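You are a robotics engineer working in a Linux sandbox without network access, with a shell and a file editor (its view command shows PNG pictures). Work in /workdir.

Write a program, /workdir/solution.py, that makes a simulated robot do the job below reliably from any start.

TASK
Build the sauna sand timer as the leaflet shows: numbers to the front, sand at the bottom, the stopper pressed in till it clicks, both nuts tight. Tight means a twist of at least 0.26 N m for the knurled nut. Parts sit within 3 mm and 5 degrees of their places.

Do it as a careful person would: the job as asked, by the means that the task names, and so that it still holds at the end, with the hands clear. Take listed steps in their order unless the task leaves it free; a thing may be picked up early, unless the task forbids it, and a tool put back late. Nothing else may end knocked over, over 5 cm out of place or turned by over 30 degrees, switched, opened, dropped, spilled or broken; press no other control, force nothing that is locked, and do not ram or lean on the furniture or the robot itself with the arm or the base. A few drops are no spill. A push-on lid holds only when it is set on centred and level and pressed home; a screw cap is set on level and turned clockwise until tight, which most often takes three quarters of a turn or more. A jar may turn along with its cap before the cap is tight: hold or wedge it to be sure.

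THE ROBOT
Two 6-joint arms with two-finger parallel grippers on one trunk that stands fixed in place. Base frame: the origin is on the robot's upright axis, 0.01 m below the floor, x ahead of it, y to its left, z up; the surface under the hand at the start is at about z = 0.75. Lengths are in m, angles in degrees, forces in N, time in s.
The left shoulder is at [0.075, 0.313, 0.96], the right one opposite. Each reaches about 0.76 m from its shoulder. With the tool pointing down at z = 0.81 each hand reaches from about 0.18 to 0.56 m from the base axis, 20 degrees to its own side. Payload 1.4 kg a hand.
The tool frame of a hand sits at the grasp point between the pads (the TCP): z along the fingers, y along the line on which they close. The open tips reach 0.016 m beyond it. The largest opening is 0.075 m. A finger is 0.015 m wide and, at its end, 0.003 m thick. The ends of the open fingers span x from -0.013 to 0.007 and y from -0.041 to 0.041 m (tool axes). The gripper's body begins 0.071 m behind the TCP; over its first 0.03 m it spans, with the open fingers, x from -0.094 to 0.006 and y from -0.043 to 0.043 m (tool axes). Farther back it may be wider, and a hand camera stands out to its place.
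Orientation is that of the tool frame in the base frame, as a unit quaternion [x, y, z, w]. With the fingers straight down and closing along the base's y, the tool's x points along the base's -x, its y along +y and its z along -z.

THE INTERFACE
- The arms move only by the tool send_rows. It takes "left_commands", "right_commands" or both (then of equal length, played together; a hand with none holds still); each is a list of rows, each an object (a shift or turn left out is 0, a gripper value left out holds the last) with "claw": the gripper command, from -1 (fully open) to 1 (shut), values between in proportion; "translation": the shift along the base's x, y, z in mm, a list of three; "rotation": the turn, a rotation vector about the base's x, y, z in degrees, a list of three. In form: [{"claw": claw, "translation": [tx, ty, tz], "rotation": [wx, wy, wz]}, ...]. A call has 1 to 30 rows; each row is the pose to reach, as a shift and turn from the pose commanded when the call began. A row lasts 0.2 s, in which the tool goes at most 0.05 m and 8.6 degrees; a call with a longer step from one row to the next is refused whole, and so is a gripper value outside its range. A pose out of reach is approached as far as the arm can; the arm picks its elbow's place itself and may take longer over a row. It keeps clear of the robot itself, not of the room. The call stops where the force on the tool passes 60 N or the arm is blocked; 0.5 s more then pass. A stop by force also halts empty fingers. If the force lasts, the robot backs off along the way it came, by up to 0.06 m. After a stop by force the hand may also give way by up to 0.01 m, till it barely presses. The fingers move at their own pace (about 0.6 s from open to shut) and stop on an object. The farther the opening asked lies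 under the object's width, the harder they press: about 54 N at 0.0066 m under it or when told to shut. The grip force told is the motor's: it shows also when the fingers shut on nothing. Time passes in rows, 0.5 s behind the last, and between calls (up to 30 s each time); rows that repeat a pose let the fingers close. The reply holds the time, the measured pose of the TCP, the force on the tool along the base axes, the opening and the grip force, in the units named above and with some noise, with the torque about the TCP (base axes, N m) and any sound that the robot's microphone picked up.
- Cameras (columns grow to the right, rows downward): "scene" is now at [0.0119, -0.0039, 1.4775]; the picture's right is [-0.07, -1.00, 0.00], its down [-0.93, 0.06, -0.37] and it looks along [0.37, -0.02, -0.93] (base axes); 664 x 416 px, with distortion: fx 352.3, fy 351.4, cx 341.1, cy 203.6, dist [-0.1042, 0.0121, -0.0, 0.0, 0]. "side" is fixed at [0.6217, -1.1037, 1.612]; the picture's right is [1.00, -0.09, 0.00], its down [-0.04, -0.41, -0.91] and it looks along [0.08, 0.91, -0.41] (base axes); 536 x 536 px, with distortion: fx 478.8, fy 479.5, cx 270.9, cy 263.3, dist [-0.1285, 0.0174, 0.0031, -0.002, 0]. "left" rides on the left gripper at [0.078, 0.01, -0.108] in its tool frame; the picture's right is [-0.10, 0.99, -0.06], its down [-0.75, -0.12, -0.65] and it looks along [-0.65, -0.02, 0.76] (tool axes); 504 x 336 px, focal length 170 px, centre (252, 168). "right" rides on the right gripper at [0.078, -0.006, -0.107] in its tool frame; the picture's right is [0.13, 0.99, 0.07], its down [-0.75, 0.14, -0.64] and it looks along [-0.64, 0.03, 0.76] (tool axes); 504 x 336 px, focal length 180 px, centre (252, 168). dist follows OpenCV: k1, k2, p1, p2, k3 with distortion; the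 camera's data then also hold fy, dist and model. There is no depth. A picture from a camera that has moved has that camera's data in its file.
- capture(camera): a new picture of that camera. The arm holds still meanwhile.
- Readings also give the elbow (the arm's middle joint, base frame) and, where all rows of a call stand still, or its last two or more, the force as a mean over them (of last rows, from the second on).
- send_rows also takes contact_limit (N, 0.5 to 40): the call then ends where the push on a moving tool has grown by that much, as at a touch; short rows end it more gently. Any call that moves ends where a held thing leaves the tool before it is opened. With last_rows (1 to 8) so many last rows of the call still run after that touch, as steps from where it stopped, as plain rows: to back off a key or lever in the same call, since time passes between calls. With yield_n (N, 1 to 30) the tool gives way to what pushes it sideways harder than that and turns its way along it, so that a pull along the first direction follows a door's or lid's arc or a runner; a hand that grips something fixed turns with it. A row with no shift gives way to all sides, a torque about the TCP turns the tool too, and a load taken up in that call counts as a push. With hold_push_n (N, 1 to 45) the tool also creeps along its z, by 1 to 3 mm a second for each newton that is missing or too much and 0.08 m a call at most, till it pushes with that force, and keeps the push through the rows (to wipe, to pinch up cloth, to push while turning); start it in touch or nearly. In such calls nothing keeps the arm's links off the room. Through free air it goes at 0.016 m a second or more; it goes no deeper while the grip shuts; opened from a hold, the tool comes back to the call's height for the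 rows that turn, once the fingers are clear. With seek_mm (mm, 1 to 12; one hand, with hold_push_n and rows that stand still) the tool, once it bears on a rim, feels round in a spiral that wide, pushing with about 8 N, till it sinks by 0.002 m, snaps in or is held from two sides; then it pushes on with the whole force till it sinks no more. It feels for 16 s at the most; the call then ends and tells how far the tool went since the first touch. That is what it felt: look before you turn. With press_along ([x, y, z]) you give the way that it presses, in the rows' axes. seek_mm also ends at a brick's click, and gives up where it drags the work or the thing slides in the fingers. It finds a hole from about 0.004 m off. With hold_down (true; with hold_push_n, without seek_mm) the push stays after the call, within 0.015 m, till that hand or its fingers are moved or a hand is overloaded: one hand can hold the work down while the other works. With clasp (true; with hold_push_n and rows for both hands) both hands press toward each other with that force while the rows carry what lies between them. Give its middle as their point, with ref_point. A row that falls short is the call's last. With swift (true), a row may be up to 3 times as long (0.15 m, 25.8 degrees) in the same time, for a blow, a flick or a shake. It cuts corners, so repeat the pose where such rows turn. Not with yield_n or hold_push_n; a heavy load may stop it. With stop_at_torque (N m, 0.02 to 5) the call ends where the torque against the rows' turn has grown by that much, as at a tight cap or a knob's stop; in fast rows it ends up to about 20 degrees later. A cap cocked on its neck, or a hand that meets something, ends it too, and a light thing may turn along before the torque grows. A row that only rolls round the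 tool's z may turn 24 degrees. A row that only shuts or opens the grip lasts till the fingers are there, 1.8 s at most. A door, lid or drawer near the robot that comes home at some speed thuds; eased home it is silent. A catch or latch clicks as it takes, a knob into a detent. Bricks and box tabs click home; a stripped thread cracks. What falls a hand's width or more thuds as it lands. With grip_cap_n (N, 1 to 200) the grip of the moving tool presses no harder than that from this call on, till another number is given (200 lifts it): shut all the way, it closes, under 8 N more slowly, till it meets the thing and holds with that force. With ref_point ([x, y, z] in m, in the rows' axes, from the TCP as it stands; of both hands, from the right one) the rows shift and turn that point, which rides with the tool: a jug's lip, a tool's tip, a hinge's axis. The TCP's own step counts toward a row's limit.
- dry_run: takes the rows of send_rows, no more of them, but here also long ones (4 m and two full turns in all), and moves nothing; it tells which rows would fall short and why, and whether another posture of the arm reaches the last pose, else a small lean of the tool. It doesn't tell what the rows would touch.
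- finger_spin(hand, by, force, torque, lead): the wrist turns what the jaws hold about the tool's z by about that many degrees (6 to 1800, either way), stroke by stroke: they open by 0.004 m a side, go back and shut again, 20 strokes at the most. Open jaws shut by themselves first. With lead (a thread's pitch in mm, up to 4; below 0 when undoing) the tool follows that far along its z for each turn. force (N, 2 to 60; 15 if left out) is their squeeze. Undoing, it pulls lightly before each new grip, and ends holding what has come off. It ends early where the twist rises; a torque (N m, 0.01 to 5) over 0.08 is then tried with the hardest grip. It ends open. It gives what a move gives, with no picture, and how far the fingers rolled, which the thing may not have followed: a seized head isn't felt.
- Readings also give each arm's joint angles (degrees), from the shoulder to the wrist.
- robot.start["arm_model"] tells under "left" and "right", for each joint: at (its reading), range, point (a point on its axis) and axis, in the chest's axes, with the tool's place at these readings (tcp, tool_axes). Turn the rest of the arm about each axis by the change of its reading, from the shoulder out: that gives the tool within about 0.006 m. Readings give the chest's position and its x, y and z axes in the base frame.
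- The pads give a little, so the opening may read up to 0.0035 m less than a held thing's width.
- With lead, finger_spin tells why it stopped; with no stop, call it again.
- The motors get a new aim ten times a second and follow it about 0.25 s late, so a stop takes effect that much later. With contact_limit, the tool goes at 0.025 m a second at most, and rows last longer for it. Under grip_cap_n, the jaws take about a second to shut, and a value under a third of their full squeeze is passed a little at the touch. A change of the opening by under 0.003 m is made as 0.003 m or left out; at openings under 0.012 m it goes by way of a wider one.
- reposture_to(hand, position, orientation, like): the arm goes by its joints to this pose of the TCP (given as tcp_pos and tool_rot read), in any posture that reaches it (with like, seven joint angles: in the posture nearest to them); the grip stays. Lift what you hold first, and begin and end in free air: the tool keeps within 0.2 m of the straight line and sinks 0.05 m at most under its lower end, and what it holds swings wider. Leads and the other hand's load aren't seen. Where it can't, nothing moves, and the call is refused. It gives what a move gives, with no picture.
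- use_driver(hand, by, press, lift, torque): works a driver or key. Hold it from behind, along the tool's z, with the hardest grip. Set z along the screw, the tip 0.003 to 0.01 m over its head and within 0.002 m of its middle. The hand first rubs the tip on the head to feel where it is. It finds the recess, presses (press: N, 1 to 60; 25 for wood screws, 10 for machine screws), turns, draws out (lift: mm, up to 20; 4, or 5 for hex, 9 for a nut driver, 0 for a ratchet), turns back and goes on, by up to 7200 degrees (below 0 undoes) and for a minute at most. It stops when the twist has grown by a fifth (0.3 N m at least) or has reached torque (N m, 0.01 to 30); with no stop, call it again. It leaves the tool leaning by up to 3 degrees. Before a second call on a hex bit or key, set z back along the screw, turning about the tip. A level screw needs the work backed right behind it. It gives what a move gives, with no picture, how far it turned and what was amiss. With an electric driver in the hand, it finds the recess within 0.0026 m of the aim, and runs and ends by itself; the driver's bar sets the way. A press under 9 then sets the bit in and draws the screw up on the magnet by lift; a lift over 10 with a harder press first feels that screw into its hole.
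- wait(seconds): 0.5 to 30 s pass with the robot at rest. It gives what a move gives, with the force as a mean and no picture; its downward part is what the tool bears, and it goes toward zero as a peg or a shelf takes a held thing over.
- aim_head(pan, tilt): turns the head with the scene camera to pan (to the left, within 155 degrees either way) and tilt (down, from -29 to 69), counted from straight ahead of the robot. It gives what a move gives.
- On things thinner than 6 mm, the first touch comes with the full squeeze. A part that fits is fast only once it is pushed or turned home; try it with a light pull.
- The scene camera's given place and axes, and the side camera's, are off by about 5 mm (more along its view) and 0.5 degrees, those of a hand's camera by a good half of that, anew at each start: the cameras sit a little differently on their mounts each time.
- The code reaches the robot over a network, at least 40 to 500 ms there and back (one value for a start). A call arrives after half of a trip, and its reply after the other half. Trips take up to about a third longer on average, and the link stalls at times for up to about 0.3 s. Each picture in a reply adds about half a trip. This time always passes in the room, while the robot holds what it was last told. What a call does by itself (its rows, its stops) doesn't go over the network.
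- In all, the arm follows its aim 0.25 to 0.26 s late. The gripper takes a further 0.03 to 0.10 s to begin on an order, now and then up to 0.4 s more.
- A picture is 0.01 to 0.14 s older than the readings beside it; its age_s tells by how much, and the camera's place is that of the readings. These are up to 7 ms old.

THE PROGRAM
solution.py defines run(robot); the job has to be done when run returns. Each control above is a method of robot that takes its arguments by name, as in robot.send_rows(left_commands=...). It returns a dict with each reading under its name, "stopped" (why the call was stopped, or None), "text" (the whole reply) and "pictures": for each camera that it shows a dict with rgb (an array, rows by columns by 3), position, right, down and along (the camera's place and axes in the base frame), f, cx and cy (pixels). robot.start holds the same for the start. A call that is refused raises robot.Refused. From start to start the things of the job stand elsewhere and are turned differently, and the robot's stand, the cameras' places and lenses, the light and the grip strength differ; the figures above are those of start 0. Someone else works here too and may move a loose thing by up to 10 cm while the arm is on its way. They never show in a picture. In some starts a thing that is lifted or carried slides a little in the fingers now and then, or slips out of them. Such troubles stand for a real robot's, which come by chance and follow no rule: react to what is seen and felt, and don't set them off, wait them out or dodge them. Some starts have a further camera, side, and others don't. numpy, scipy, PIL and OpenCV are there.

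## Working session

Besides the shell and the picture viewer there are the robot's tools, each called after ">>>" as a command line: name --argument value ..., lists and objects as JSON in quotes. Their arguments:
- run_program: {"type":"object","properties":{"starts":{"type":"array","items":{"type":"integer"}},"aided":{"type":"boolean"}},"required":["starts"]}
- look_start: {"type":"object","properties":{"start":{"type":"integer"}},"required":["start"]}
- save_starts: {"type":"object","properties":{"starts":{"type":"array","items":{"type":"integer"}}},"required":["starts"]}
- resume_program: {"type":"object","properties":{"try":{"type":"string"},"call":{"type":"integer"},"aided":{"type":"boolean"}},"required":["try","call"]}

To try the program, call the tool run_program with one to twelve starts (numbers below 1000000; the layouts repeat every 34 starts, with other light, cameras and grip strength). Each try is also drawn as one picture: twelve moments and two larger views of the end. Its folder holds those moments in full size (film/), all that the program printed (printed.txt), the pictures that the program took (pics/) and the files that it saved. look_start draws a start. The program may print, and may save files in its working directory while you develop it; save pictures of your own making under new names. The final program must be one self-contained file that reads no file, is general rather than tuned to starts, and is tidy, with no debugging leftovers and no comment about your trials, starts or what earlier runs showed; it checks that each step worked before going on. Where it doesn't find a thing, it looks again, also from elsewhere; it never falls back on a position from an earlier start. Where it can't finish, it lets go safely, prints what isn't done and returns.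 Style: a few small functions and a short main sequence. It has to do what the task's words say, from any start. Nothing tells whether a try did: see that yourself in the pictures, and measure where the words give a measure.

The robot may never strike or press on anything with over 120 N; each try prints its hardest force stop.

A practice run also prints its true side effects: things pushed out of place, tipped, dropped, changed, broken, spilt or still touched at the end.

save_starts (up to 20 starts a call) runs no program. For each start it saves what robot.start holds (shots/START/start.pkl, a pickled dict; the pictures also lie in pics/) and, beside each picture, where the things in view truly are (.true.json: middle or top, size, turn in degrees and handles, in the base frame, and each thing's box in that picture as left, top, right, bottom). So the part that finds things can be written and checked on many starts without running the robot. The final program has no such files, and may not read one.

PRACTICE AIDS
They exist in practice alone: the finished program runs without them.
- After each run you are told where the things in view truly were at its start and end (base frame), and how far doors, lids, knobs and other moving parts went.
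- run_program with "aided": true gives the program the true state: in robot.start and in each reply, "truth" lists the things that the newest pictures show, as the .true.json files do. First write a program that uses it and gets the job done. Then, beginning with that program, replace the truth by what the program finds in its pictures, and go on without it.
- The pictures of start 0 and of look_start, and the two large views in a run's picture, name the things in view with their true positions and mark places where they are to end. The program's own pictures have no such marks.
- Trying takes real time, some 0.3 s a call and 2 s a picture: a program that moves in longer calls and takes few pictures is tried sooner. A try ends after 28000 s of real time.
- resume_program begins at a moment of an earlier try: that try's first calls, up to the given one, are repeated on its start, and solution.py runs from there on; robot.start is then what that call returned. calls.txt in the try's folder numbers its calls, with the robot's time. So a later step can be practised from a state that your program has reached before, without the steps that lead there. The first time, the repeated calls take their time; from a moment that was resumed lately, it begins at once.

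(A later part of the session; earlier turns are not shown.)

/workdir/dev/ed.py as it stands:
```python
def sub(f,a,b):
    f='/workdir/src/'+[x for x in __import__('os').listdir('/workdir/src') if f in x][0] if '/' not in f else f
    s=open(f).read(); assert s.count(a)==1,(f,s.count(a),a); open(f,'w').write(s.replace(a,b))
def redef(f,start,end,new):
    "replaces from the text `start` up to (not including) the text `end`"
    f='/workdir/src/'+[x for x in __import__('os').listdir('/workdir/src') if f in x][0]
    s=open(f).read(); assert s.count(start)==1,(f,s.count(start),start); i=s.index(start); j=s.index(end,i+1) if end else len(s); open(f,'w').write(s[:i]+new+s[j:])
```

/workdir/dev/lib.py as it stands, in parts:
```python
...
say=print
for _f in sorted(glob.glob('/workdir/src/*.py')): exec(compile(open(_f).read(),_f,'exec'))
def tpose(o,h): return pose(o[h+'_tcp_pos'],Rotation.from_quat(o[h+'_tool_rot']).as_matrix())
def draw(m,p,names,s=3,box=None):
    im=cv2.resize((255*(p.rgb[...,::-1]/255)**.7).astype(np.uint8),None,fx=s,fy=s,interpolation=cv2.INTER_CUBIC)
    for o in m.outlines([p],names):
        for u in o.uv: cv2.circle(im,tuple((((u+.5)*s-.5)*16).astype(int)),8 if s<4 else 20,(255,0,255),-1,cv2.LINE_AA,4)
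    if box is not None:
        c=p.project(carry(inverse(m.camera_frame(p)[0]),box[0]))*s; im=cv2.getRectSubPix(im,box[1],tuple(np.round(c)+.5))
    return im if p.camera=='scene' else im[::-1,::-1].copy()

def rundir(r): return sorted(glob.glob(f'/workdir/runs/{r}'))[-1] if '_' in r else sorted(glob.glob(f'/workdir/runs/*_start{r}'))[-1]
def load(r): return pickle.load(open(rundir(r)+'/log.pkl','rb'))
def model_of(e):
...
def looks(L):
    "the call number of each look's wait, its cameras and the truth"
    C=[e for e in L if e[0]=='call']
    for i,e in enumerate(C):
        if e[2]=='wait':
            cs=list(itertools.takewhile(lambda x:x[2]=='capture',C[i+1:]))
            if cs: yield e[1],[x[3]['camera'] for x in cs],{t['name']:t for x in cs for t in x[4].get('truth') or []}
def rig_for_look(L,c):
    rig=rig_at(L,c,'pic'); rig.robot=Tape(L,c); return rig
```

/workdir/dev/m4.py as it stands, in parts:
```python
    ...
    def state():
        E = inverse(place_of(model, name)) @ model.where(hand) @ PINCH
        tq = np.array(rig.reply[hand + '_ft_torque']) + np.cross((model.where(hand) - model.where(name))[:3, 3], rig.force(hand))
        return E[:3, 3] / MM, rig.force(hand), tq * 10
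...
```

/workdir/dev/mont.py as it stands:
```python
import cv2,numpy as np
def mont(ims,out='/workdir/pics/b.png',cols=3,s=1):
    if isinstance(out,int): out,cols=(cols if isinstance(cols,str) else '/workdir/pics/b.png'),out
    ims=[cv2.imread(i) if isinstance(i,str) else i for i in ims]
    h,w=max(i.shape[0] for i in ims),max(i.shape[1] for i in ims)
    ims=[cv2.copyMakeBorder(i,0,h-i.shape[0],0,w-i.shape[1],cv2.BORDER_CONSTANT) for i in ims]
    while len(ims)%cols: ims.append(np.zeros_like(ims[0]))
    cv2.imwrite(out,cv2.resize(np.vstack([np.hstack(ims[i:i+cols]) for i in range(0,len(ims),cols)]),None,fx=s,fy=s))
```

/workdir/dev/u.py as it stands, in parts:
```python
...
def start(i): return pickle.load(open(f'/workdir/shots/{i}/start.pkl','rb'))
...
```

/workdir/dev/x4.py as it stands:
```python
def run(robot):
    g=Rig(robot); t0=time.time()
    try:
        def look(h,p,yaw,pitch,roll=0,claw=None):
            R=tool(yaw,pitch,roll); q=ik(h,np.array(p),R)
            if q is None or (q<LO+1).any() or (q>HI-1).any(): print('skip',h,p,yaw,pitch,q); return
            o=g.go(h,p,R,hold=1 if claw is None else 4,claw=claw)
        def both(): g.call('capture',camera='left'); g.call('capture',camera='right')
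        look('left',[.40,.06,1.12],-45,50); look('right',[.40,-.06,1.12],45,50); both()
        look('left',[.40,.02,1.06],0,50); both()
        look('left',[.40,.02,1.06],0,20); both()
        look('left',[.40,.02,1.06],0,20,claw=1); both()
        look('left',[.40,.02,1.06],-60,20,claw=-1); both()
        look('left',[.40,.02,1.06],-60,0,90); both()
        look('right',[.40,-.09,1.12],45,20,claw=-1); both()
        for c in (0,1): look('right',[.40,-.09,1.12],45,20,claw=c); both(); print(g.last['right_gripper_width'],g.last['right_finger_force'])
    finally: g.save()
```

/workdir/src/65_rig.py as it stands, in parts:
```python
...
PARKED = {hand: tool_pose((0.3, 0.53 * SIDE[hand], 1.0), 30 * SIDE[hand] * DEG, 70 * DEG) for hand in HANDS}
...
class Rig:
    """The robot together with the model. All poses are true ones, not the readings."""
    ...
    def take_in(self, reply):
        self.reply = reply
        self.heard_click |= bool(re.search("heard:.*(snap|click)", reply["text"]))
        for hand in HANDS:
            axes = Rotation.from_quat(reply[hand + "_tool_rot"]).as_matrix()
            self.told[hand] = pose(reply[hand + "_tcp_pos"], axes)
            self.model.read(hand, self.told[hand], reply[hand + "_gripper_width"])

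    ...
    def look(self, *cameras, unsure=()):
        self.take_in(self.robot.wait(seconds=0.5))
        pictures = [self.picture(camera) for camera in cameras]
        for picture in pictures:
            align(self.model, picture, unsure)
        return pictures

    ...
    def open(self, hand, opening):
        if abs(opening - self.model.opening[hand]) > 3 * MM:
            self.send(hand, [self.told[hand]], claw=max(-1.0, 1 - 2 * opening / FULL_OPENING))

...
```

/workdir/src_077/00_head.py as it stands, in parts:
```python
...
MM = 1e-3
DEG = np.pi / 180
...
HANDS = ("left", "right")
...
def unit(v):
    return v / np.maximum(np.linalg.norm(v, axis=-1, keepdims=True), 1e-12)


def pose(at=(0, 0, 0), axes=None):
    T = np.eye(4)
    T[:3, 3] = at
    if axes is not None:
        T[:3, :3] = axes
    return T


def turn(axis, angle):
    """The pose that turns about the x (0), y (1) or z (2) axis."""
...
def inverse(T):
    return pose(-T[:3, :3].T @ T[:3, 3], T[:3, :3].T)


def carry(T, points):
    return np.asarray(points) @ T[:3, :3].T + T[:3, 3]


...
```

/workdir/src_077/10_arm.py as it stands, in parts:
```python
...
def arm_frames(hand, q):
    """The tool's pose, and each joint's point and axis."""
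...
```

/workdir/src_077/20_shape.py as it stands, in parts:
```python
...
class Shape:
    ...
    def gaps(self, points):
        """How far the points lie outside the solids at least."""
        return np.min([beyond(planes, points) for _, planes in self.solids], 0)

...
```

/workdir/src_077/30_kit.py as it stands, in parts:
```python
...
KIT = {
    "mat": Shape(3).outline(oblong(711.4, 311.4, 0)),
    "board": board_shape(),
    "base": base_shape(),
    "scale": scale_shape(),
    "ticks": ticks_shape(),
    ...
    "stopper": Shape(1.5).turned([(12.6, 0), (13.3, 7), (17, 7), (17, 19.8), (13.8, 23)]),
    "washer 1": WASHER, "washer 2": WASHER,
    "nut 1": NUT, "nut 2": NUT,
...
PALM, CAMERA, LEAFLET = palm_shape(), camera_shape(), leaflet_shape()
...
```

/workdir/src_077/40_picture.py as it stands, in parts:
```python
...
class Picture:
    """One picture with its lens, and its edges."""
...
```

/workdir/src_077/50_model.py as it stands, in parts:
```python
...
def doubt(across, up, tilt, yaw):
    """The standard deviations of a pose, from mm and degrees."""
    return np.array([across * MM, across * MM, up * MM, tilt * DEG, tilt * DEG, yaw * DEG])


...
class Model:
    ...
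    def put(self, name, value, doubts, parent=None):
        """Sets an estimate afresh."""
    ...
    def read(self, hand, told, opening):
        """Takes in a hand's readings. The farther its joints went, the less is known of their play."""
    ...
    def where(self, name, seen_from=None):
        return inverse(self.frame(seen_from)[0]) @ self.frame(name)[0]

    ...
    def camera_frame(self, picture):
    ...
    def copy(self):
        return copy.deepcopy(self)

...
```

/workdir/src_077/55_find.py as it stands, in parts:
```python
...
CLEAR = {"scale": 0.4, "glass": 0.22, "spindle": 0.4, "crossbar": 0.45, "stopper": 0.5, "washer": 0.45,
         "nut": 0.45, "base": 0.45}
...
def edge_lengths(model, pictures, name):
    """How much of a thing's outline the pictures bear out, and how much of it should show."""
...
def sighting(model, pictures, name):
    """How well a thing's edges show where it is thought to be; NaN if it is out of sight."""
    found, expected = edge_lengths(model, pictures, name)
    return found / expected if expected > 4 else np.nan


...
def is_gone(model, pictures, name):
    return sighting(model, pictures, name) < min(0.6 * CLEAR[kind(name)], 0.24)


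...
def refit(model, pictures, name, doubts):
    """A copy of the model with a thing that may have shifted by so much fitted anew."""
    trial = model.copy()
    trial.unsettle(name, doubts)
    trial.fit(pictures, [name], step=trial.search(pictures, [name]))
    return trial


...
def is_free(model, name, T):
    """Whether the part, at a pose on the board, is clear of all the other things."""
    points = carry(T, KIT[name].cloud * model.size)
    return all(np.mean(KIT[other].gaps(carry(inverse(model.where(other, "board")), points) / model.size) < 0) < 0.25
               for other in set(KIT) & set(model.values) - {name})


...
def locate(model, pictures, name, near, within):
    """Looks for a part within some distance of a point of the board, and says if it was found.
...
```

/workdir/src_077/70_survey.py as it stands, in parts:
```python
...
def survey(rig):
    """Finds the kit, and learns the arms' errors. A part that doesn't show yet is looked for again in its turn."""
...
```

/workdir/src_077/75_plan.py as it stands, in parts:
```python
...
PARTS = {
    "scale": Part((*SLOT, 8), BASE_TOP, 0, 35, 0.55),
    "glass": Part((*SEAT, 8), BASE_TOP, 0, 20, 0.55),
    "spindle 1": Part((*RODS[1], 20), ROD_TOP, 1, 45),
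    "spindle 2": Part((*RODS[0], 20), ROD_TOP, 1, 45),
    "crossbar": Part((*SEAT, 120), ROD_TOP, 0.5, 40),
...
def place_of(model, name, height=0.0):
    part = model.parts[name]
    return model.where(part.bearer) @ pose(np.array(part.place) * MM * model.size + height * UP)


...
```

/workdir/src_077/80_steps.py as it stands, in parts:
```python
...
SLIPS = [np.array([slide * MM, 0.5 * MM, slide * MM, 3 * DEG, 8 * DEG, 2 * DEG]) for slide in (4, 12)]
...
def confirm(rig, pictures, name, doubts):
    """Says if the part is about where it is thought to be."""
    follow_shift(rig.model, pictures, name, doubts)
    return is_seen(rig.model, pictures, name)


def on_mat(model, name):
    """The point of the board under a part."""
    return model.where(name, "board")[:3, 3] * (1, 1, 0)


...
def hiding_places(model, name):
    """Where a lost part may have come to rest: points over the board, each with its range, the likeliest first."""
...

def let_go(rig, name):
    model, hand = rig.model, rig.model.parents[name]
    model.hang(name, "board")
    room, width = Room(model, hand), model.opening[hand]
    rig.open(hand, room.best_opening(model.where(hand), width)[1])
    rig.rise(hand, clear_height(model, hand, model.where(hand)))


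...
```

```bash
cd /workdir/dev; cat > crop.py <<'E'
import sys,cv2,numpy as np
run=sys.argv[1]; ims=[]
for a in sys.argv[2:]:
    n,x,y,r=a.split(','); im=cv2.imread(f'/workdir/runs/{run}/pics/{n}.png')
    if 'scene' not in n: im=im[::-1,::-1].copy()
    c=cv2.resize(cv2.getRectSubPix(im,(2*int(r),2*int(r)),(float(x),float(y))),(380,380),interpolation=cv2.INTER_CUBIC)
    c=(255*(c/255)**.7).astype(np.uint8); cv2.putText(c,n,(4,16),0,0.55,(0,255,255),2); ims.append(c)
while len(ims)%4: ims.append(ims[0]*0)
cv2.imwrite('/workdir/pics/c.png',np.vstack([np.hstack(ims[i:i+4]) for i in range(0,len(ims),4)]))
E
python crop.py 077_start320 470_right,243,178,35 476_right,243,186,35 481_right,243,186,35 490_right,240,200,35 477_left,158,245,35 482_left,158,245,35 491_left,155,245,35 495_right,130,215,45 504_scene,335,175,60 508_right,252,168,168 513_left,252,168,168 631_scene,335,175,60; sed -n 438,460p ../runs/077_start320/calls.txt | tr '\n' ';'; cat u.py | head -30; nproc
```

```text
438 830.1 s send_rows;439 831.3 s send_rows;440 832.4 s send_rows;441 833.4 s send_rows;442 834.6 s send_rows;443 836.9 s send_rows;444 838.0 s wait;445 838.2 s capture;446 838.4 s capture;447 844.6 s send_rows;448 845.4 s send_rows;449 846.5 s wait;450 846.7 s capture;451 848.2 s send_rows;452 850.6 s send_rows;453 851.7 s send_rows;454 854.1 s send_rows;455 858.8 s send_rows;456 861.3 s send_rows;457 865.4 s send_rows;458 866.5 s wait;459 866.6 s capture;460 872.2 s send_rows;import json,pickle,glob,os,numpy as np,cv2,sys
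sys.path.insert(0,'/workdir/dev')
from mont import mont
np.set_printoptions(precision=4,suppress=True,linewidth=170)
def truth(i):
    T={}
    for f in glob.glob(f'/workdir/shots/{i}/pics/*.true.json'):
        for t in json.load(open(f))['things']: T[(t['name'],tuple(t['centre']))]=t
    return [T[k] for k in sorted(T)]
def start(i): return pickle.load(open(f'/workdir/shots/{i}/start.pkl','rb'))
def proj(c,P):
    R=np.array([c['right'],c['down'],c['along']]); q=(np.asarray(P)-c['position'])@R.T
    x,y=q[...,0]/q[...,2],q[...,1]/q[...,2]
    if c.get('dist') is not None:
        k1,k2,p1,p2,k3=c['dist']; r=x*x+y*y; g=1+k1*r+k2*r*r+k3*r**3
        x,y=x*g+2*p1*x*y+p2*(r+2*x*x),y*g+p1*(r+2*y*y)+2*p2*x*y
    return np.stack([c['f']*x+c['cx'],c.get('fy',c['f'])*y+c['cy']],-1)
def crop(f,x,y,w,h,s):
    im=cv2.imread(f) if isinstance(f,str) else f
    if isinstance(f,str) and ('left' in f or 'right' in f): im=im[::-1,::-1]
    M=np.array([[s,0,-s*x],[0,s,-s*y]],float)
    return cv2.warpAffine(np.ascontiguousarray(im),M,(int(w*s),int(h*s)),flags=cv2.INTER_CUBIC)
NM={'minute scale':'scale','sand glass':'glass','timer crossbar':'crossbar','rubber stopper':'stopper','timer base':'base','sand timer kit board':'board','spindle':'spindle #','timer washer':'washer #','knurled nut':'nut #','timer leaflet':'leaflet'}
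def _P(p,a):
    T=np.eye(4); T[:3,3]=p; c,s=np.cos(a),np.sin(a); T[:2,:2]=[[c,-s],[s,c]]; return T
def layout(i,things=None):
    "true poses (foot frames) and k; board/base inferred where the truth lacks them"
    TT={};cnt={}
    for t in things or truth(i):
        n=NM.get(t['name'],'other'); cnt[n]=cnt.get(n,0)+1; TT[n.replace('#',str(cnt[n]))]=_P([*t['centre'][:2],t['foot_top_z'][0]],np.radians(t['yaw']))
2
```

>>> save_starts --starts '[312,320]'

```text
shots/312: start.pkl, pics/000_scene.true.json, pics/000_right.true.json, pics/000_left.true.json, pics/000_side.true.json
shots/320: start.pkl, pics/000_scene.true.json, pics/000_right.true.json, pics/000_left.true.json, pics/000_side.true.json
```

View /workdir/pics/c.png

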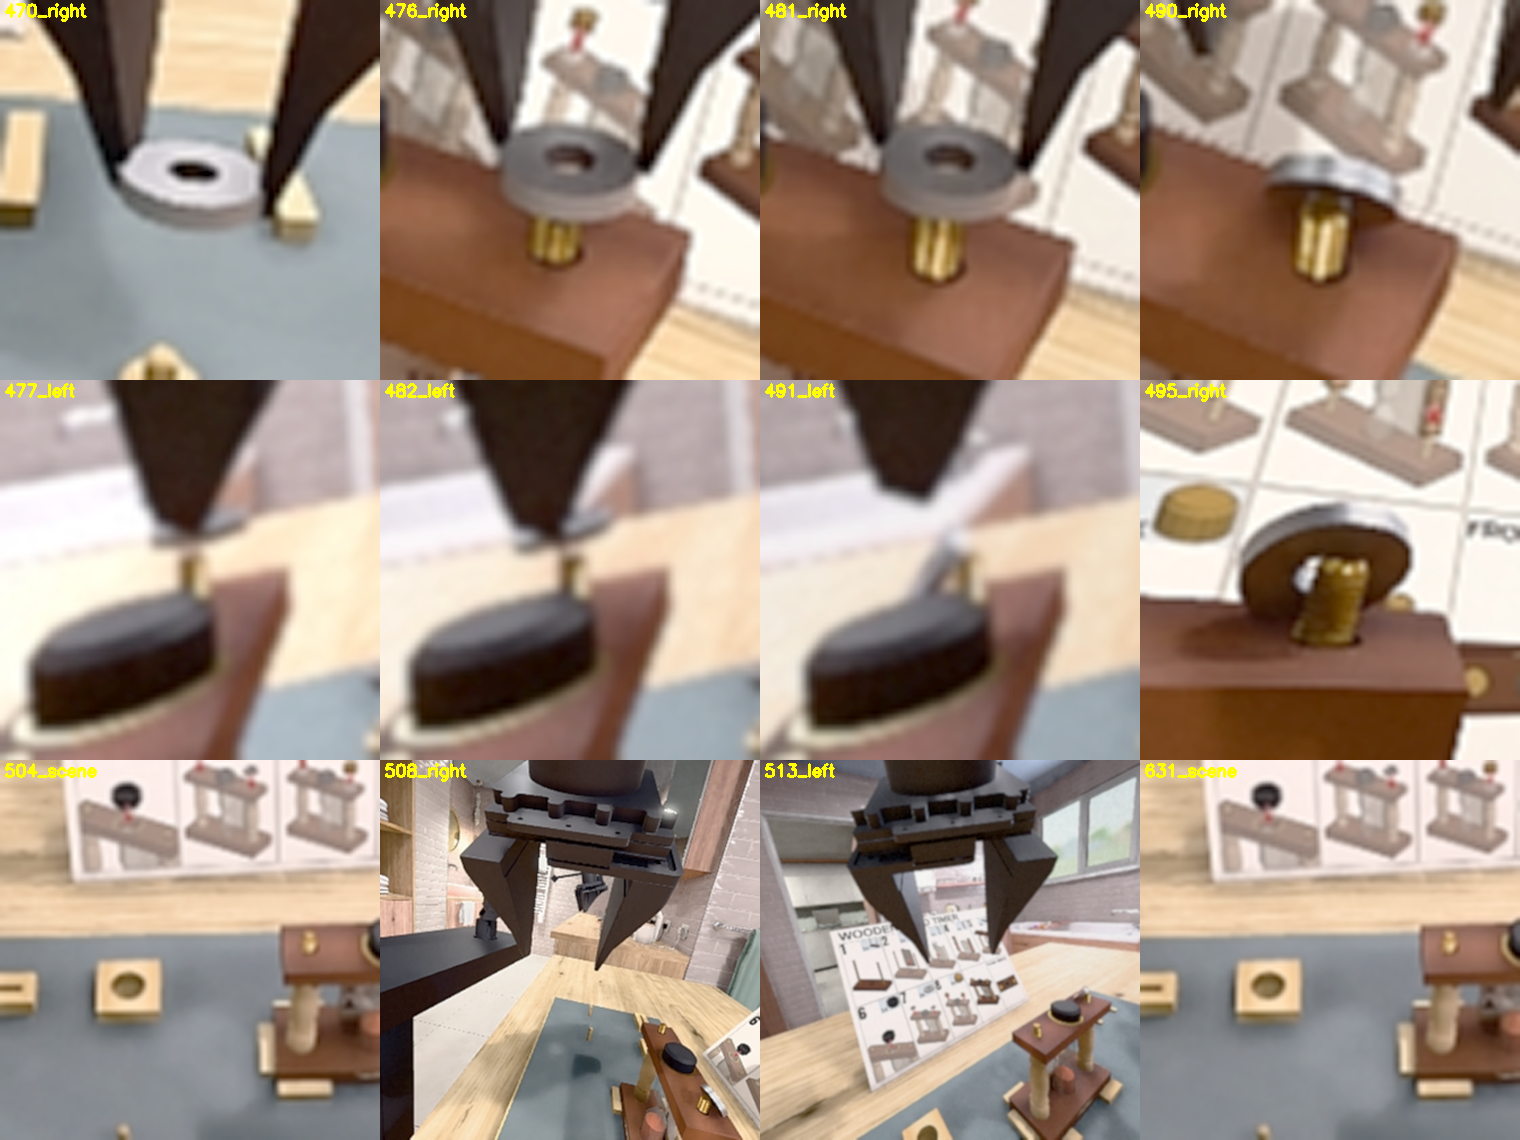

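```bash
cd /workdir/dev; export OMP_NUM_THREADS=1 OPENBLAS_NUM_THREADS=1; cat > rp.py <<'E'
from lib import *
import lib
lib.say=lambda *a:None
class Pics:
    "a robot that stands where the recorded pictures were taken"
    Refused=KeyError
    def __init__(s,run):
        s.start=start(int(run.split('start')[1])); s.state={k:v for k,v in s.start.items() if k!='pictures'}
        s.files=[f[:-4] for f in sorted(glob.glob(f'/workdir/runs/{run}/pics/*.png'),key=lambda f:int(os.path.basename(f).split('_')[0])) if '/000_' not in f]
        s.lens={h:inverse(tpose(s.start,h))@Picture(h,s.start['pictures'][h]).told_pose for h in HANDS}; s.i=0
    def shot(s,i):
        d=json.load(open(s.files[i]+'.json')); d['rgb']=cv2.imread(s.files[i]+'.png')[...,::-1].copy(); return s.files[i].split('_')[-1],d
    def set(s,h,T): s.state[h+'_tcp_pos']=T[:3,3].tolist(); s.state[h+'_tool_rot']=Rotation.from_matrix(T[:3,:3]).as_quat().tolist()
    def goto(s):
        c,d=s.shot(s.i)
        if c in HANDS: s.set(c,pose(d['position'],Rotation.from_matrix(np.column_stack([d['right'],d['down'],d['along']])).as_matrix())@inverse(s.lens[c]))
        return s.state
    def aim_head(s,**k): return s.state
    def wait(s,**k): return s.goto()
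    def capture(s,camera):
        c,d=s.shot(s.i); s.i+=1; assert c==camera,(c,camera); return {'pictures':{c:d}}
def surveyed(run):
    r=Pics(run); rig=Rig(r)
    rig.drive=lambda h,p,**k:(r.set(h,arm_frames(h,p[-1])[0]),rig.take_in(r.state))
    rig.travel=lambda h,T:rig.take_in(r.goto())
    survey(rig); return rig
def next_look(rig,unsure=(),park=True):
    r=rig.robot
    if park:
        for h in HANDS: r.set(h,PARKED[h])
        rig.take_in(r.state)
    c=r.files[r.i].split('_')[-1]; p=rig.look(c,unsure=unsure)[0]; p.file=os.path.basename(r.files[r.i-1])
    if c in HANDS: p.over_board=inverse(rig.model.where('board'))@rig.model.camera_frame(p)[0]
    return p
def tell(m,n):
    T=m.where(n,'board'); return (T[:3,3]/MM/m.size).round(1),(Rotation.from_matrix(T[:3,:3]).as_rotvec()/DEG).round(1)
E
cat > t312.py <<'E'
from rp import *
t=time.time(); rig=surveyed('077_start312'); m=rig.model; print(time.time()-t,m.size,tell(m,'scale'))
print('true',carry(inverse(m.where('board')),np.array([0.544,0.273,0.807]))/MM/m.size,carry(inverse(m.where('board')),np.array([0.584,0.154,0.814]))/MM/m.size)
ims=[]
p=next_look(rig); print(p.file,sighting(m,[p],'scale')); P=[p]
if is_gone(m,[p],'scale'): print('gone')
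p=next_look(rig); print(p.file,sighting(m,[p],'scale'),confirm(rig,[p],'scale',doubt(5,.5,2,8)),sighting(m,[p],'scale'),tell(m,'scale'));P+=[p]
c=lambda:(carry(m.where('board'),np.array([-.33,.09,.05])),(480,480))
ims+=[draw(m,p,['scale','board'],4 if p.camera=='scene' else 3,c()) for p in P]
S=[]
for k in range(2):
    P=[next_look(rig,['scale']) for _ in range(3)]; S.append((copy.deepcopy(vars(m)),[vars(p) for p in P]))
    t=time.time(); print([p.file for p in P],locate(m,P,'scale',on_mat(m,'scale'),0.18),[sighting(m,[p],'scale') for p in P],tell(m,'scale'),time.time()-t)
    ims+=[draw(m,p,['scale','board'],4 if p.camera=='scene' else 3,c()) for p in P]
    while not rig.robot.files[rig.robot.i].endswith('scene'):
        p=next_look(rig); print(p.file,sighting(m,[p],'scale'))
    print(confirm(rig,[p],'scale',doubt(5,.5,2,8)),sighting(m,[p],'scale'),tell(m,'scale')); ims.append(draw(m,p,['scale','board'],3,c()))
while len(ims)%4: ims.append(ims[0]*0)
cv2.imwrite('/workdir/pics/c.png',np.vstack([np.hstack(ims[i:i+4]) for i in range(0,len(ims),4)]))
print([os.path.basename(f) for f in rig.robot.files])
E
timeout 200 python t312.py; ls -la /workdir/runs/*/log.pkl | awk '{print $5/1e6,$9}' | tail -70 | sed 's#/workdir/runs/##;s#/log.pkl##' | tr '\n' ';'
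```

```text
4.177733898162842 0.930258874251101 (array([-289.7,   78.8,   -1.2]), array([ 1.5,  2.9, 12.8]))
true [-319.8266   73.8921   50.7236] [-186.2463   93.103    58.2484]
026_scene 0.35710279555928875
030_left 0.24748564852426544 False 0.24748564852426544 (array([-290.3,   79.4,   -2.1]), array([ 1.5,  3.3, 13.9]))
['037_scene', '041_left', '048_left'] True [np.float64(0.34630499283425414), np.float64(0.4645080086964059), np.float64(0.6690656693616032)] (array([-323.3,   70.7,    0.6]), array([ 0.3, -0.3, -1.7])) 18.655396938323975
054_left 0.53656886140339
059_left 0.6272499861722944
066_right 0.6125922699248321
073_left 0.5060408671244769
078_left nan
084_left 0.5171264147603433
090_right 0.5589068175137424
096_left nan
102_left 0.608380114203267
106_left 0.35200780356070444
112_right 0.39930146287337487
117_left nan
124_right nan
128_right nan
134_right 0.6486255143231312
True 0.6486255143231312 (array([-323.7,   70.8,    0.7]), array([ 0.3, -0.2, -1.7]))
['140_scene', '143_right', '148_left'] True [np.float64(0.5067673516034656), np.float64(0.488584710004457), nan] (array([-191.8,  215.9,  -12.7]), array([ -3.3,   1.8, -89.7])) 12.318796873092651
155_right nan
False nan (array([-191.8,  215.9,  -12.7]), array([ -3.3,   1.8, -89.7]))
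['005_scene', '008_right', '010_right', '013_right', '015_left', '018_left', '021_left', '026_scene', '030_left', '037_scene', '041_left', '048_left', '054_left', '059_left', '066_right', '073_left', '078_left', '084_left', '090_right', '096_left', '102_left', '106_left', '112_right', '117_left', '124_right', '128_right', '134_right', '140_scene', '143_right', '148_left', '155_right', '160_scene', '163_right', '168_left', '174_right', '180_left', '186_right', '190_right', '196_left', '202_scene', '205_right', '210_left', '217_right', '222_scene', '225_right', '230_left', '237_right', '243_scene', '246_right', '251_left', '258_left', '264_scene', '267_right', '272_left', '279_right']
2.18539 020_start29;18.4609 023_start28;5.02401 024_start28;36.2274 025_start28;9.84954 026_start28;18.5465 027_start28;30.1352 028_start28;13.1497 037_start28;4.96965 039_start1;4.97054 039_start28;25.4367 041_start1;16.038 042_start28;1.16983 043_start1;21.9885 044_start28;3.08676 049_start40;0.327014 052_start39;37.1276 053_start39;20.417 054_start39;32.7722 056_start114;21.2596 057_start37;23.9232 057_start43;19.415 061_start114;17.2662 065_start228;2.71332 076_start266;2.71332 076_start287;2.71357 076_start295;2.71357 076_start296;2.71358 076_start300;2.71357 076_start301;2.71332 076_start303;
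```

View /workdir/pics/c.png

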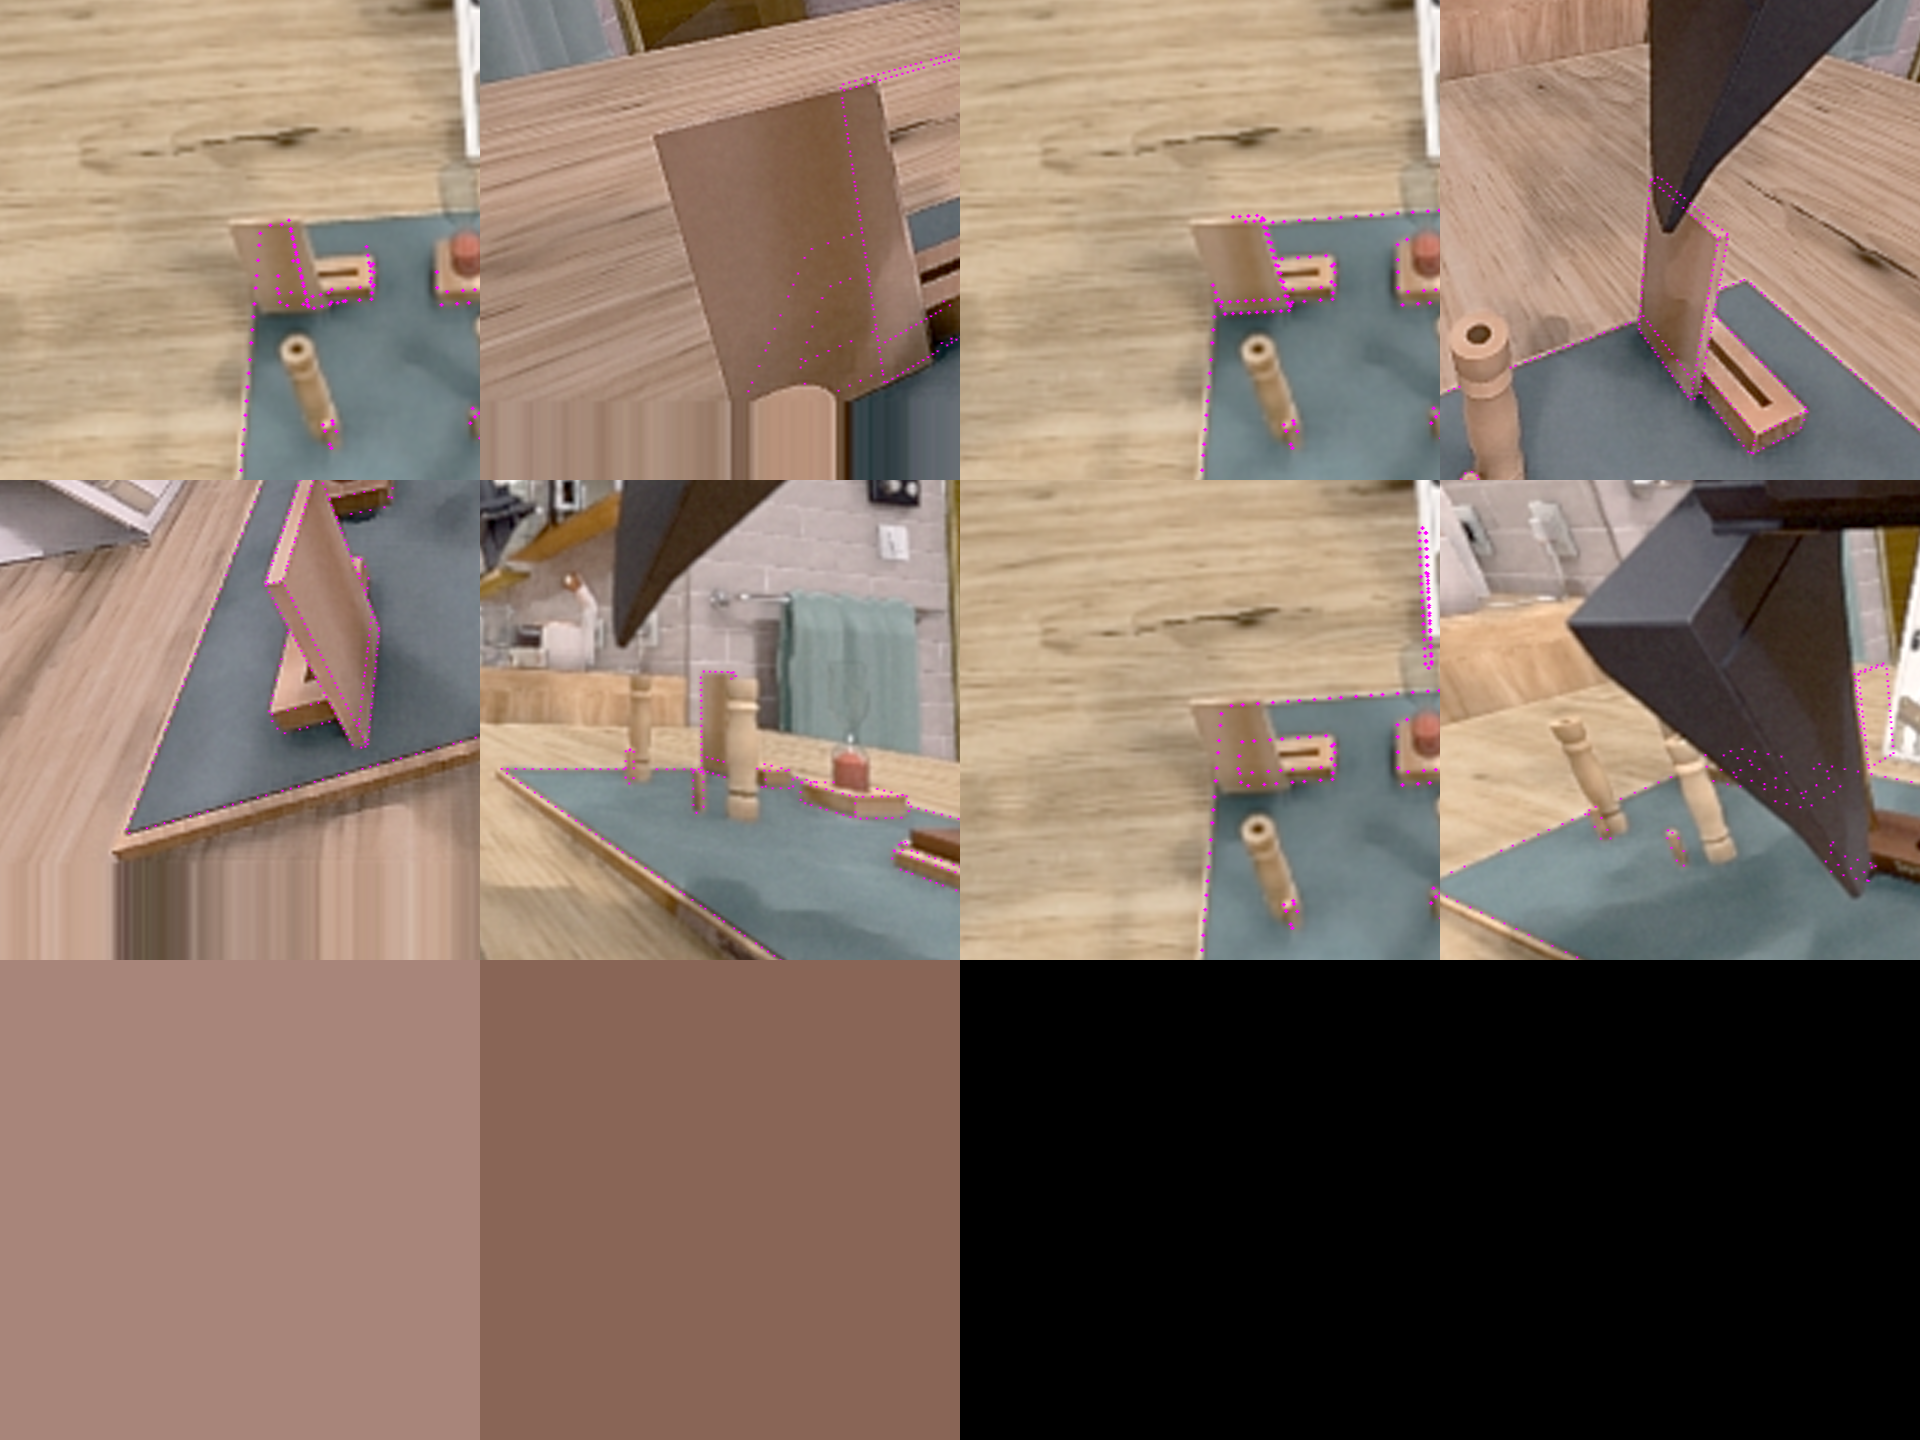

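```bash
cd /workdir/dev; export OMP_NUM_THREADS=1 OPENBLAS_NUM_THREADS=1; cat > t312b.py <<'E'
from rp import *
rig=surveyed('077_start312'); m=rig.model
next_look(rig); next_look(rig)
places=hiding_places(m,'scale'); ov=next_look(rig)
P=[]
while not rig.robot.files[rig.robot.i].endswith('scene'): P.append(next_look(rig,['scale']))
def aimed(p,near):
    v=carry(inverse(p.over_board),near); return np.linalg.norm(v),np.degrees(np.arccos(unit(v)[2]))
for p in P: print(p.file,[ (i,round(aimed(p,n)[0],3)) for i,(n,_) in enumerate(places) if aimed(p,n)[1]<45 and min(abs(aimed(p,n)[0]-d) for d in (.27,.35))<.012])
for i,(near,within) in enumerate(places):
    Q=[p for p in P if aimed(p,near)[1]<45 and min(abs(aimed(p,near)[0]-d) for d in (.27,.35))<.012][:2]
    if i%2==int(sys.argv[1]):
        t=m.copy(); ok=locate(t,[ov]+Q,'scale',near,within)
        print(i,near.round(2),[p.file for p in Q],ok and (np.round(edge_lengths(t,[ov]+Q,'scale')),round(sighting(t,[ov]+Q,'scale'),2),[round(float(sighting(t,[p],'scale')),2) for p in [ov]+Q],'all',round(sighting(t,[ov]+P,'scale'),2),tell(t,'scale')),flush=True)
E
(timeout 150 python t312b.py 0 > o0.txt 2>&1 & timeout 150 python t312b.py 1 > o1.txt 2>&1; wait); cat o0.txt; tail -n +18 o1.txt; ls -d ../runs/0[67]*/pics | sed 's#../runs/##;s#/pics##' | tr '\n' ' '; cat mk_wash.py; ls *.pkl
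```

```text
041_left [(0, np.float64(0.274)), (1, np.float64(0.278))]
048_left [(0, np.float64(0.274))]
054_left [(0, np.float64(0.268)), (1, np.float64(0.271))]
059_left [(0, np.float64(0.263)), (1, np.float64(0.276))]
066_right [(2, np.float64(0.276))]
073_left [(2, np.float64(0.278))]
078_left [(3, np.float64(0.271)), (5, np.float64(0.272))]
084_left [(3, np.float64(0.277)), (5, np.float64(0.27))]
090_right [(4, np.float64(0.278))]
096_left [(4, np.float64(0.279))]
102_left [(5, np.float64(0.271))]
106_left [(5, np.float64(0.278))]
112_right [(6, np.float64(0.278))]
117_left [(6, np.float64(0.28))]
124_right [(7, np.float64(0.278)), (9, np.float64(0.259))]
128_right [(7, np.float64(0.272))]
134_right [(6, np.float64(0.268))]
0 [-0.27  0.07 -0.  ] ['041_left', '048_left'] (array([ 97., 175.]), np.float64(0.55), [0.38, 0.46, 0.68], 'all', np.float64(0.5), (array([-322.6,   70.5,    0.5]), array([ 0.3, -0.3, -1.6])))
2 [-0.26 -0.11  0.  ] ['066_right', '073_left'] (array([ 60., 144.]), np.float64(0.42), [0.13, 0.37, 0.61], 'all', np.float64(0.14), (array([-269.4, -168.2,   11. ]), array([  4.1, -10.1,  -8.2])))
4 [0.   0.09 0.  ] ['090_right', '096_left'] (array([ 51., 125.]), np.float64(0.41), [0.51, 0.3, 0.43], 'all', np.float64(0.35), (array([-179.9,  247.1,   -7.5]), array([-57.8,  73.9, -62.8])))
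6 [ 0.   -0.11  0.  ] ['112_right', '117_left'] (array([ 56., 127.]), np.float64(0.45), [0.08, 0.62, 0.38], 'all', np.float64(0.17), (array([  23.9, -165.4,   -1.2]), array([13.4, -3.1, -0.7])))
8 [ 0.26 -0.11  0.  ] [] (array([8., 9.]), np.float64(0.83), [0.83], 'all', np.float64(0.11), (array([ 219.8, -304.8,  -11.8]), array([-1.8,  0.9, 31.8])))
10 [ 0.52 -0.11  0.  ] [] (array([17., 19.]), np.float64(0.9), [0.9], 'all', np.float64(0.06), (array([ 514.8, -316.9,  -12. ]), array([-0.3,  0.6, 18.7])))
1 [-0.26  0.09  0.  ] ['041_left', '054_left'] (array([54., 99.]), np.float64(0.54), [0.59, 0.46, 0.59], 'all', np.float64(0.19), (array([-185.6,  249. ,  -12.2]), array([ -5.2,  -2.6, -93.6])))
3 [-0.52  0.09  0.  ] ['078_left', '084_left'] (array([22., 49.]), np.float64(0.45), [0.35, nan, 0.55], 'all', np.float64(0.29), (array([-329.7,   70.7,    0.2]), array([2.4, 3.7, 4.5])))
5 [-0.52 -0.11  0.  ] ['078_left', '084_left'] (array([18., 38.]), np.float64(0.48), [0.46, nan, 0.5], 'all', np.float64(0.2), (array([-292.4,   80.4,   -6.7]), array([ 5.9,  9.2, 13.3])))
7 [0.26 0.09 0.  ] ['124_right', '128_right'] (array([ 96., 182.]), np.float64(0.53), [0.41, 0.6, 0.53], 'all', np.float64(0.43), (array([155.8, 185.9,  -9.2]), array([-75.3,  66.2, -73. ])))
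9 [0.52 0.09 0.  ] ['124_right'] (array([10., 18.]), np.float64(0.56), [0.56, nan], 'all', np.float64(0.16), (array([-292.8,   80.7,   -1. ]), array([ 8.9, 11.7,  8. ])))
077_start309 077_start310 077_start311 077_start312 077_start313 077_start314 077_start315 077_start316 077_start317 077_start318 077_start319 077_start320 # collects the washer episodes (snaps, pictures) in a small file
from lib import *
out=[]
for f in sorted(glob.glob('/workdir/runs/0[4-9]*/log.txt')):
    if '> insert washer' not in open(f).read(): continue
    r=f.split('/')[-2]
    try: L=load(r)
    except Exception as e: print(r,e); continue
    cur=None
    for e in L:
        if e[0]=='snap' and e[2].startswith('take washer'): cur=[]; out.append((r,e[2][5:],cur))
        elif e[0]=='snap' and e[2].startswith(('mount','end')):
            if cur is not None: cur.append(e)
            cur=None
        if cur is not None: cur.append(e)
    del L
pickle.dump(out,open('wash.pkl','wb')); print([(r,n,len(c)) for r,n,c in out])ls: cannot access '*.pkl': No such file or directory
```

```bash
cd /workdir/dev; export OMP_NUM_THREADS=1 OPENBLAS_NUM_THREADS=1; ls ../src; grep -n "say(" ../src/*step* | head -40; cat > e9.py <<'E'
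from ed import *
import glob
def file_of(t): return [f for f in glob.glob('/workdir/src/*.py') if t in open(f).read()][0]
def s(a,b): sub(file_of(a),a,b)
s('''    points = carry(T, KIT[name].cloud * model.size)
    return all(np.mean(KIT''','''    points = carry(T, KIT[name].cloud * model.size)
    if np.mean(LEAFLET.gaps(points) < 0.015) > 0.25:
        return False
    return all(np.mean(KIT''')
s('''def let_go(rig, name):''','''def has_swung(model, pictures, name):
    """Whether a held washer shows best aslant. It swings so easily that the hand can't feel it miss its rod."""
    middle, trials = pose(carry(model.values[name], KIT[name].middle * model.size)), [(CLEAR["washer"], False)]
    for swing in (0, -55, -35, 35, 55):
        trial = model.copy()
        trial.values[name] = middle @ turn(1, swing * DEG) @ inverse(middle) @ model.values[name]
        trial = refit(trial, pictures, name, SLIPS[0])
        aslant = trial.where(name)[2, 2] < 0.88
        trials.append((sighting(trial, pictures, name) - 0.1 * aslant, aslant))
    say('swung', trials)
    return max(trials, key=score_of)[1]


def let_go(rig, name):''')
E
PYTHONPATH=. python e9.py; sed -n '/^def search_for/,/^def take_stock/p;/^def set_down/,/^def put_up_prop/p' ../src/*step*
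cat > tw1.py <<'E'
from rp import *
lib.say=lambda *a: a[0]=='swung' and print('   ',[(round(float(s),2),int(b)) for s,b in a[1][1:]],end=' ')
def washer_looks(run):
    rig=surveyed(run); m=rig.model; r=rig.robot
    for n in list(PARTS)[:6]: m.put(n,inverse(m.where('base'))@place_of(m,n),doubt(.5,1.5,.7,.3),'base')
    return rig,m,r
rig,m,r=washer_looks('077_start320'); n='washer 1'
def at(k): r.i=[i for i,f in enumerate(r.files) if f.split('/')[-1].startswith(k)][0]
def look(k,op,cnt):
    at(k); r.state['right_gripper_width']=op; P=[next_look(rig,[n],False) for _ in range(cnt)]
    for p in P: p.over_board=None
    return P
look('462',.038,1); look('470',.022,1); ims=[]
for k,op,h in (('476',.022,21),('481',.022,16),('490',.038,5.5)):
    P=look(k,op,2); m.put(n,inverse(m.where('right'))@place_of(m,n,h*MM),np.zeros(6),'right')
    t=time.time(); print(k,has_swung(m,P,n),has_swung(m,P[:1],n),time.time()-t)
    ims+=[draw(m,p,[n,'base','crossbar'],5,(m.where(n)[:3,3],(380,380))) for p in P]
cv2.imwrite('/workdir/pics/c.png',np.vstack([np.hstack(ims[i::2]) for i in (0,1)]))
E
cat > tw2.py <<'E'
from lib import *
import lib
lib.say=lambda *a: a[0]=='swung' and print('   ',[(round(float(s),2),int(b)) for s,b in a[1][1:]],end=' ')
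for f in sorted(glob.glob('/workdir/runs/0[4-6]*/log.pkl'))[::-1]:
    r=f.split('/')[-2]
    try:
        L=load(r)
        for c,cams,_ in looks(L):
            if len(cams)<2 or 'scene' in cams: continue
            e=[x for x in L if x[0]=='snap' and x[1]==c and x[2].startswith('pic')]
            ns=[n for n in ('washer 1','washer 2') if e and e[-1][3]['parents'].get(n) in HANDS]
            if ns:
                rig=rig_for_look(L,c); P=rig.look(*cams,unsure=ns); print(r,c,ns,has_swung(rig.model,P,ns[0]),flush=True)
    except Exception as x: print(r,repr(x))
E
(timeout 90 python tw1.py > o0.txt 2>&1 & timeout 70 python tw2.py > o1.txt 2>&1; wait); cat o0.txt o1.txt
```

```text
00_head.py
10_arm.py
20_shape.py
30_kit.py
40_picture.py
50_model.py
55_find.py
60_room.py
65_rig.py
70_survey.py
75_plan.py
80_steps.py
85_finish.py
87_scale.py
90_run.py
19:    say('sight', name, sighting(model, pictures, name), sighting(trial, pictures, name), before, after)
23:        say('SHIFTED', name, (trial.values[name] - model.values[name])[:3, 3] / MM, turn_between(model.values[name], trial.values[name]) / DEG)
59:    say('view', score)
108:            say('missing', name, sighting(model, pictures, name))
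120:    say('marks', [len(o.uv) for o in model.outlines(pictures, ["ticks"])], len(model.ticks(pictures)))
154:    say('held', (model.values[name] - rig.grasp)[:3, 3] / MM, turn_between(rig.grasp, model.values[name]) / DEG, 'at', (inverse(place_of(model, name)) @ model.where(name))[:3, 3] / MM)
188:    say('width', grip.width / MM, model.opening[hand] / MM, rig.reply[hand + '_finger_force'])
199:    say('lifted', (model.where(name) - rig.taken_from)[:3, 3] / MM, turn_between(rig.taken_from, model.where(name)) / DEG, rig.force(hand))
220:    say('covered', ((model.where(hand) @ FINGERTIP)[:3, 3] - top()) / MM, rig.force(hand), T[:3, 2], model.opening[hand] / MM)
250:        say('   lower', miss / MM, (model.where(hand) - rig.command(hand))[2, 3] / MM, rig.force(hand))
273:        say('STUCK', left / MM, rig.force(hand))
287:    say('turned', (inverse(place_of(model, name)) @ model.where(name))[:3, 3] / MM, rig.force(hand))
290:        say('pull', pull, (model.where(hand) - rest)[:3, 3] / MM, rig.force(hand))
305:    say('tap', offset / MM, (model.where(name) - aim)[:3, 3] / MM + offset / MM, turn_between(aim, model.where(name)) / DEG, rig.force(hand))
353:    say('spot', spot[:3, 3] / MM, np.arctan2(spot[1, 0], spot[0, 0]) / DEG, spot[:3, 2])
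367:    say('rests', model.values[name][:3, 3] / MM, model.values[name][:2, 2] / DEG)
387:    say('placed', seen, model.values[name][:3, 3] / MM / model.size, model.values[name][:2, 2] / DEG, 'base', model.values['base'][:3, 3] / MM)
420:        say('spin', score)
def search_for(rig, name, overview):
    """Looks for a part from either side, where it was last and then all over, till it shows clearly."""
    model, finds = rig.model, []
    for near, within in hiding_places(model, name):
        pictures, targets = [overview], carry(model.where("board"), near + grid(0.081, 0.081, 0.04))
        for side in (1, -1):
            with contextlib.suppress(Trouble):
                pictures += rig.look(bring_camera(rig, name, targets, np.array((0.6, side, -1.3))), unsure=[name])
                pictures[-1].over_board = inverse(model.where("board")) @ model.camera_frame(pictures[-1])[0]
            rig.park(*HANDS)
        if locate(model, pictures, name, near, within):
            finds.append((sighting(model, pictures, name), model.values[name]))
            if finds[-1][0] > CLEAR[kind(name)] + 0.17:
                return
    if not finds:
        raise Trouble(f"the {name} is nowhere to be seen")
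    model.put(name, max(finds, key=score_of)[1], doubt(2, 2, 2, 2), "board")


def take_stock(rig, wanted):
def set_down(rig, name, landing=7 * MM):
    """Leaves the held part on the mat, or on what it meets up to `landing` above it."""
    model, hand, at = rig.model, rig.model.parents[name], choose_stopover(rig.model, name, rig.taken_from)
    spot = inverse(model.where("board")) @ at
    say('spot', spot[:3, 3] / MM, np.arctan2(spot[1, 0], spot[0, 0]) / DEG, spot[:3, 2])
    rig.park(OTHER[hand])
    rig.travel(hand, lifted(at, 0.03) @ inverse(model.values[name]))
    room, T, opening = Room(model, hand), at @ inverse(model.values[name]), model.opening[hand] + SWEEP
    short = MM * sum(room.gap(lifted(T, height), opening) < 0 for height in np.arange(0, CANT_DROP, MM))
    for height in (0.01, 0):
        look_in_hand(rig, name, [hand, "scene"])
        rig.settle(hand, model.values[name], lifted(model.where("board") @ spot, short + height),
                   2 * MM + height / 4, landing)
    let_go(rig, name)
    model.put(name, spot, np.zeros(6), "board")
    model.unsettle(name, resting_doubt(name))
    if not confirm(rig, rig.look(hand), name, doubt(4, 0.2, 0.2, 4)):
        raise Trouble(f"the {name} did not stay standing")
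    say('rests', model.values[name][:3, 3] / MM, model.values[name][:2, 2] / DEG)


def insert(rig, name, spin):
    """Puts the held part in its place, lets go, and sees that it stays there."""
    model, hand, rim = rig.model, rig.model.parents[name], rim_height(rig.model, name)
    rig.park(OTHER[hand])
    rig.travel(hand, way_in(model, name)[1] @ spin @ inverse(model.values[name]))
    cameras = watch(rig, name, [way_in(model, name)[0] @ spin, place_of(model, name, rim) @ spin])
    feel_in(rig, name, spin, cameras)
    let_go(rig, name)
    if name == FIRST_NUT:
        rig.rise(OTHER[hand], 0.03)
    bearer = model.parts[name].bearer
    place = inverse(model.where(bearer)) @ place_of(model, name, rim if kind(name) == "nut" else 0) @ spin
    model.put(name, place, doubt(0.5, 1.5, 0.7, 0.3), bearer)
    model.loosen("base", NUDGED)
    pictures, aslant = rig.look(*cameras), model.where("base")[:3, :2] @ (-SIDE[hand], 1)
    seen = (confirm(rig, pictures, name, SETTLING) and not any(is_gone(model, [one], name) for one in pictures)
            or confirm(rig, rig.look(come_close(rig, name, aslant)), name, SETTLING))
    say('placed', seen, model.values[name][:3, 3] / MM / model.size, model.values[name][:2, 2] / DEG, 'base', model.values['base'][:3, 3] / MM)
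    if not seen or not is_in_place(model, name):
        model.hang(name, "board")
        raise Trouble(f"the {name} is not in its place")


def put_up_prop(rig):
    [(0.58, 0), (0.32, 1), (0.24, 1), (0.23, 1), (0.3, 1)]     [(0.62, 0), (0.37, 1), (0.32, 1), (0.17, 0), (0.41, 1)] 476 False False 0.5858011245727539
    [(0.53, 0), (0.29, 1), (0.15, 1), (0.16, 1), (0.15, 1)]     [(0.55, 0), (0.32, 1), (0.29, 1), (0.36, 0), (0.23, 1)] 481 False False 0.5880975723266602
    [(0.24, 0), (0.08, 1), (0.16, 1), (0.04, 1), (0.45, 1)]     [(0.34, 0), (0.22, 1), (0.26, 1), (0.42, 1), (0.4, 1)] 490 False False 0.6265745162963867
    [(0.45, 0), (0.13, 1), (0.3, 0), (0.29, 0), (-0.05, 1)] 061_start114 596 ['washer 2'] False
    [(0.39, 0), (0.04, 1), (-0.0, 1), (0.25, 0), (-0.01, 1)] 061_start114 600 ['washer 2'] False
```

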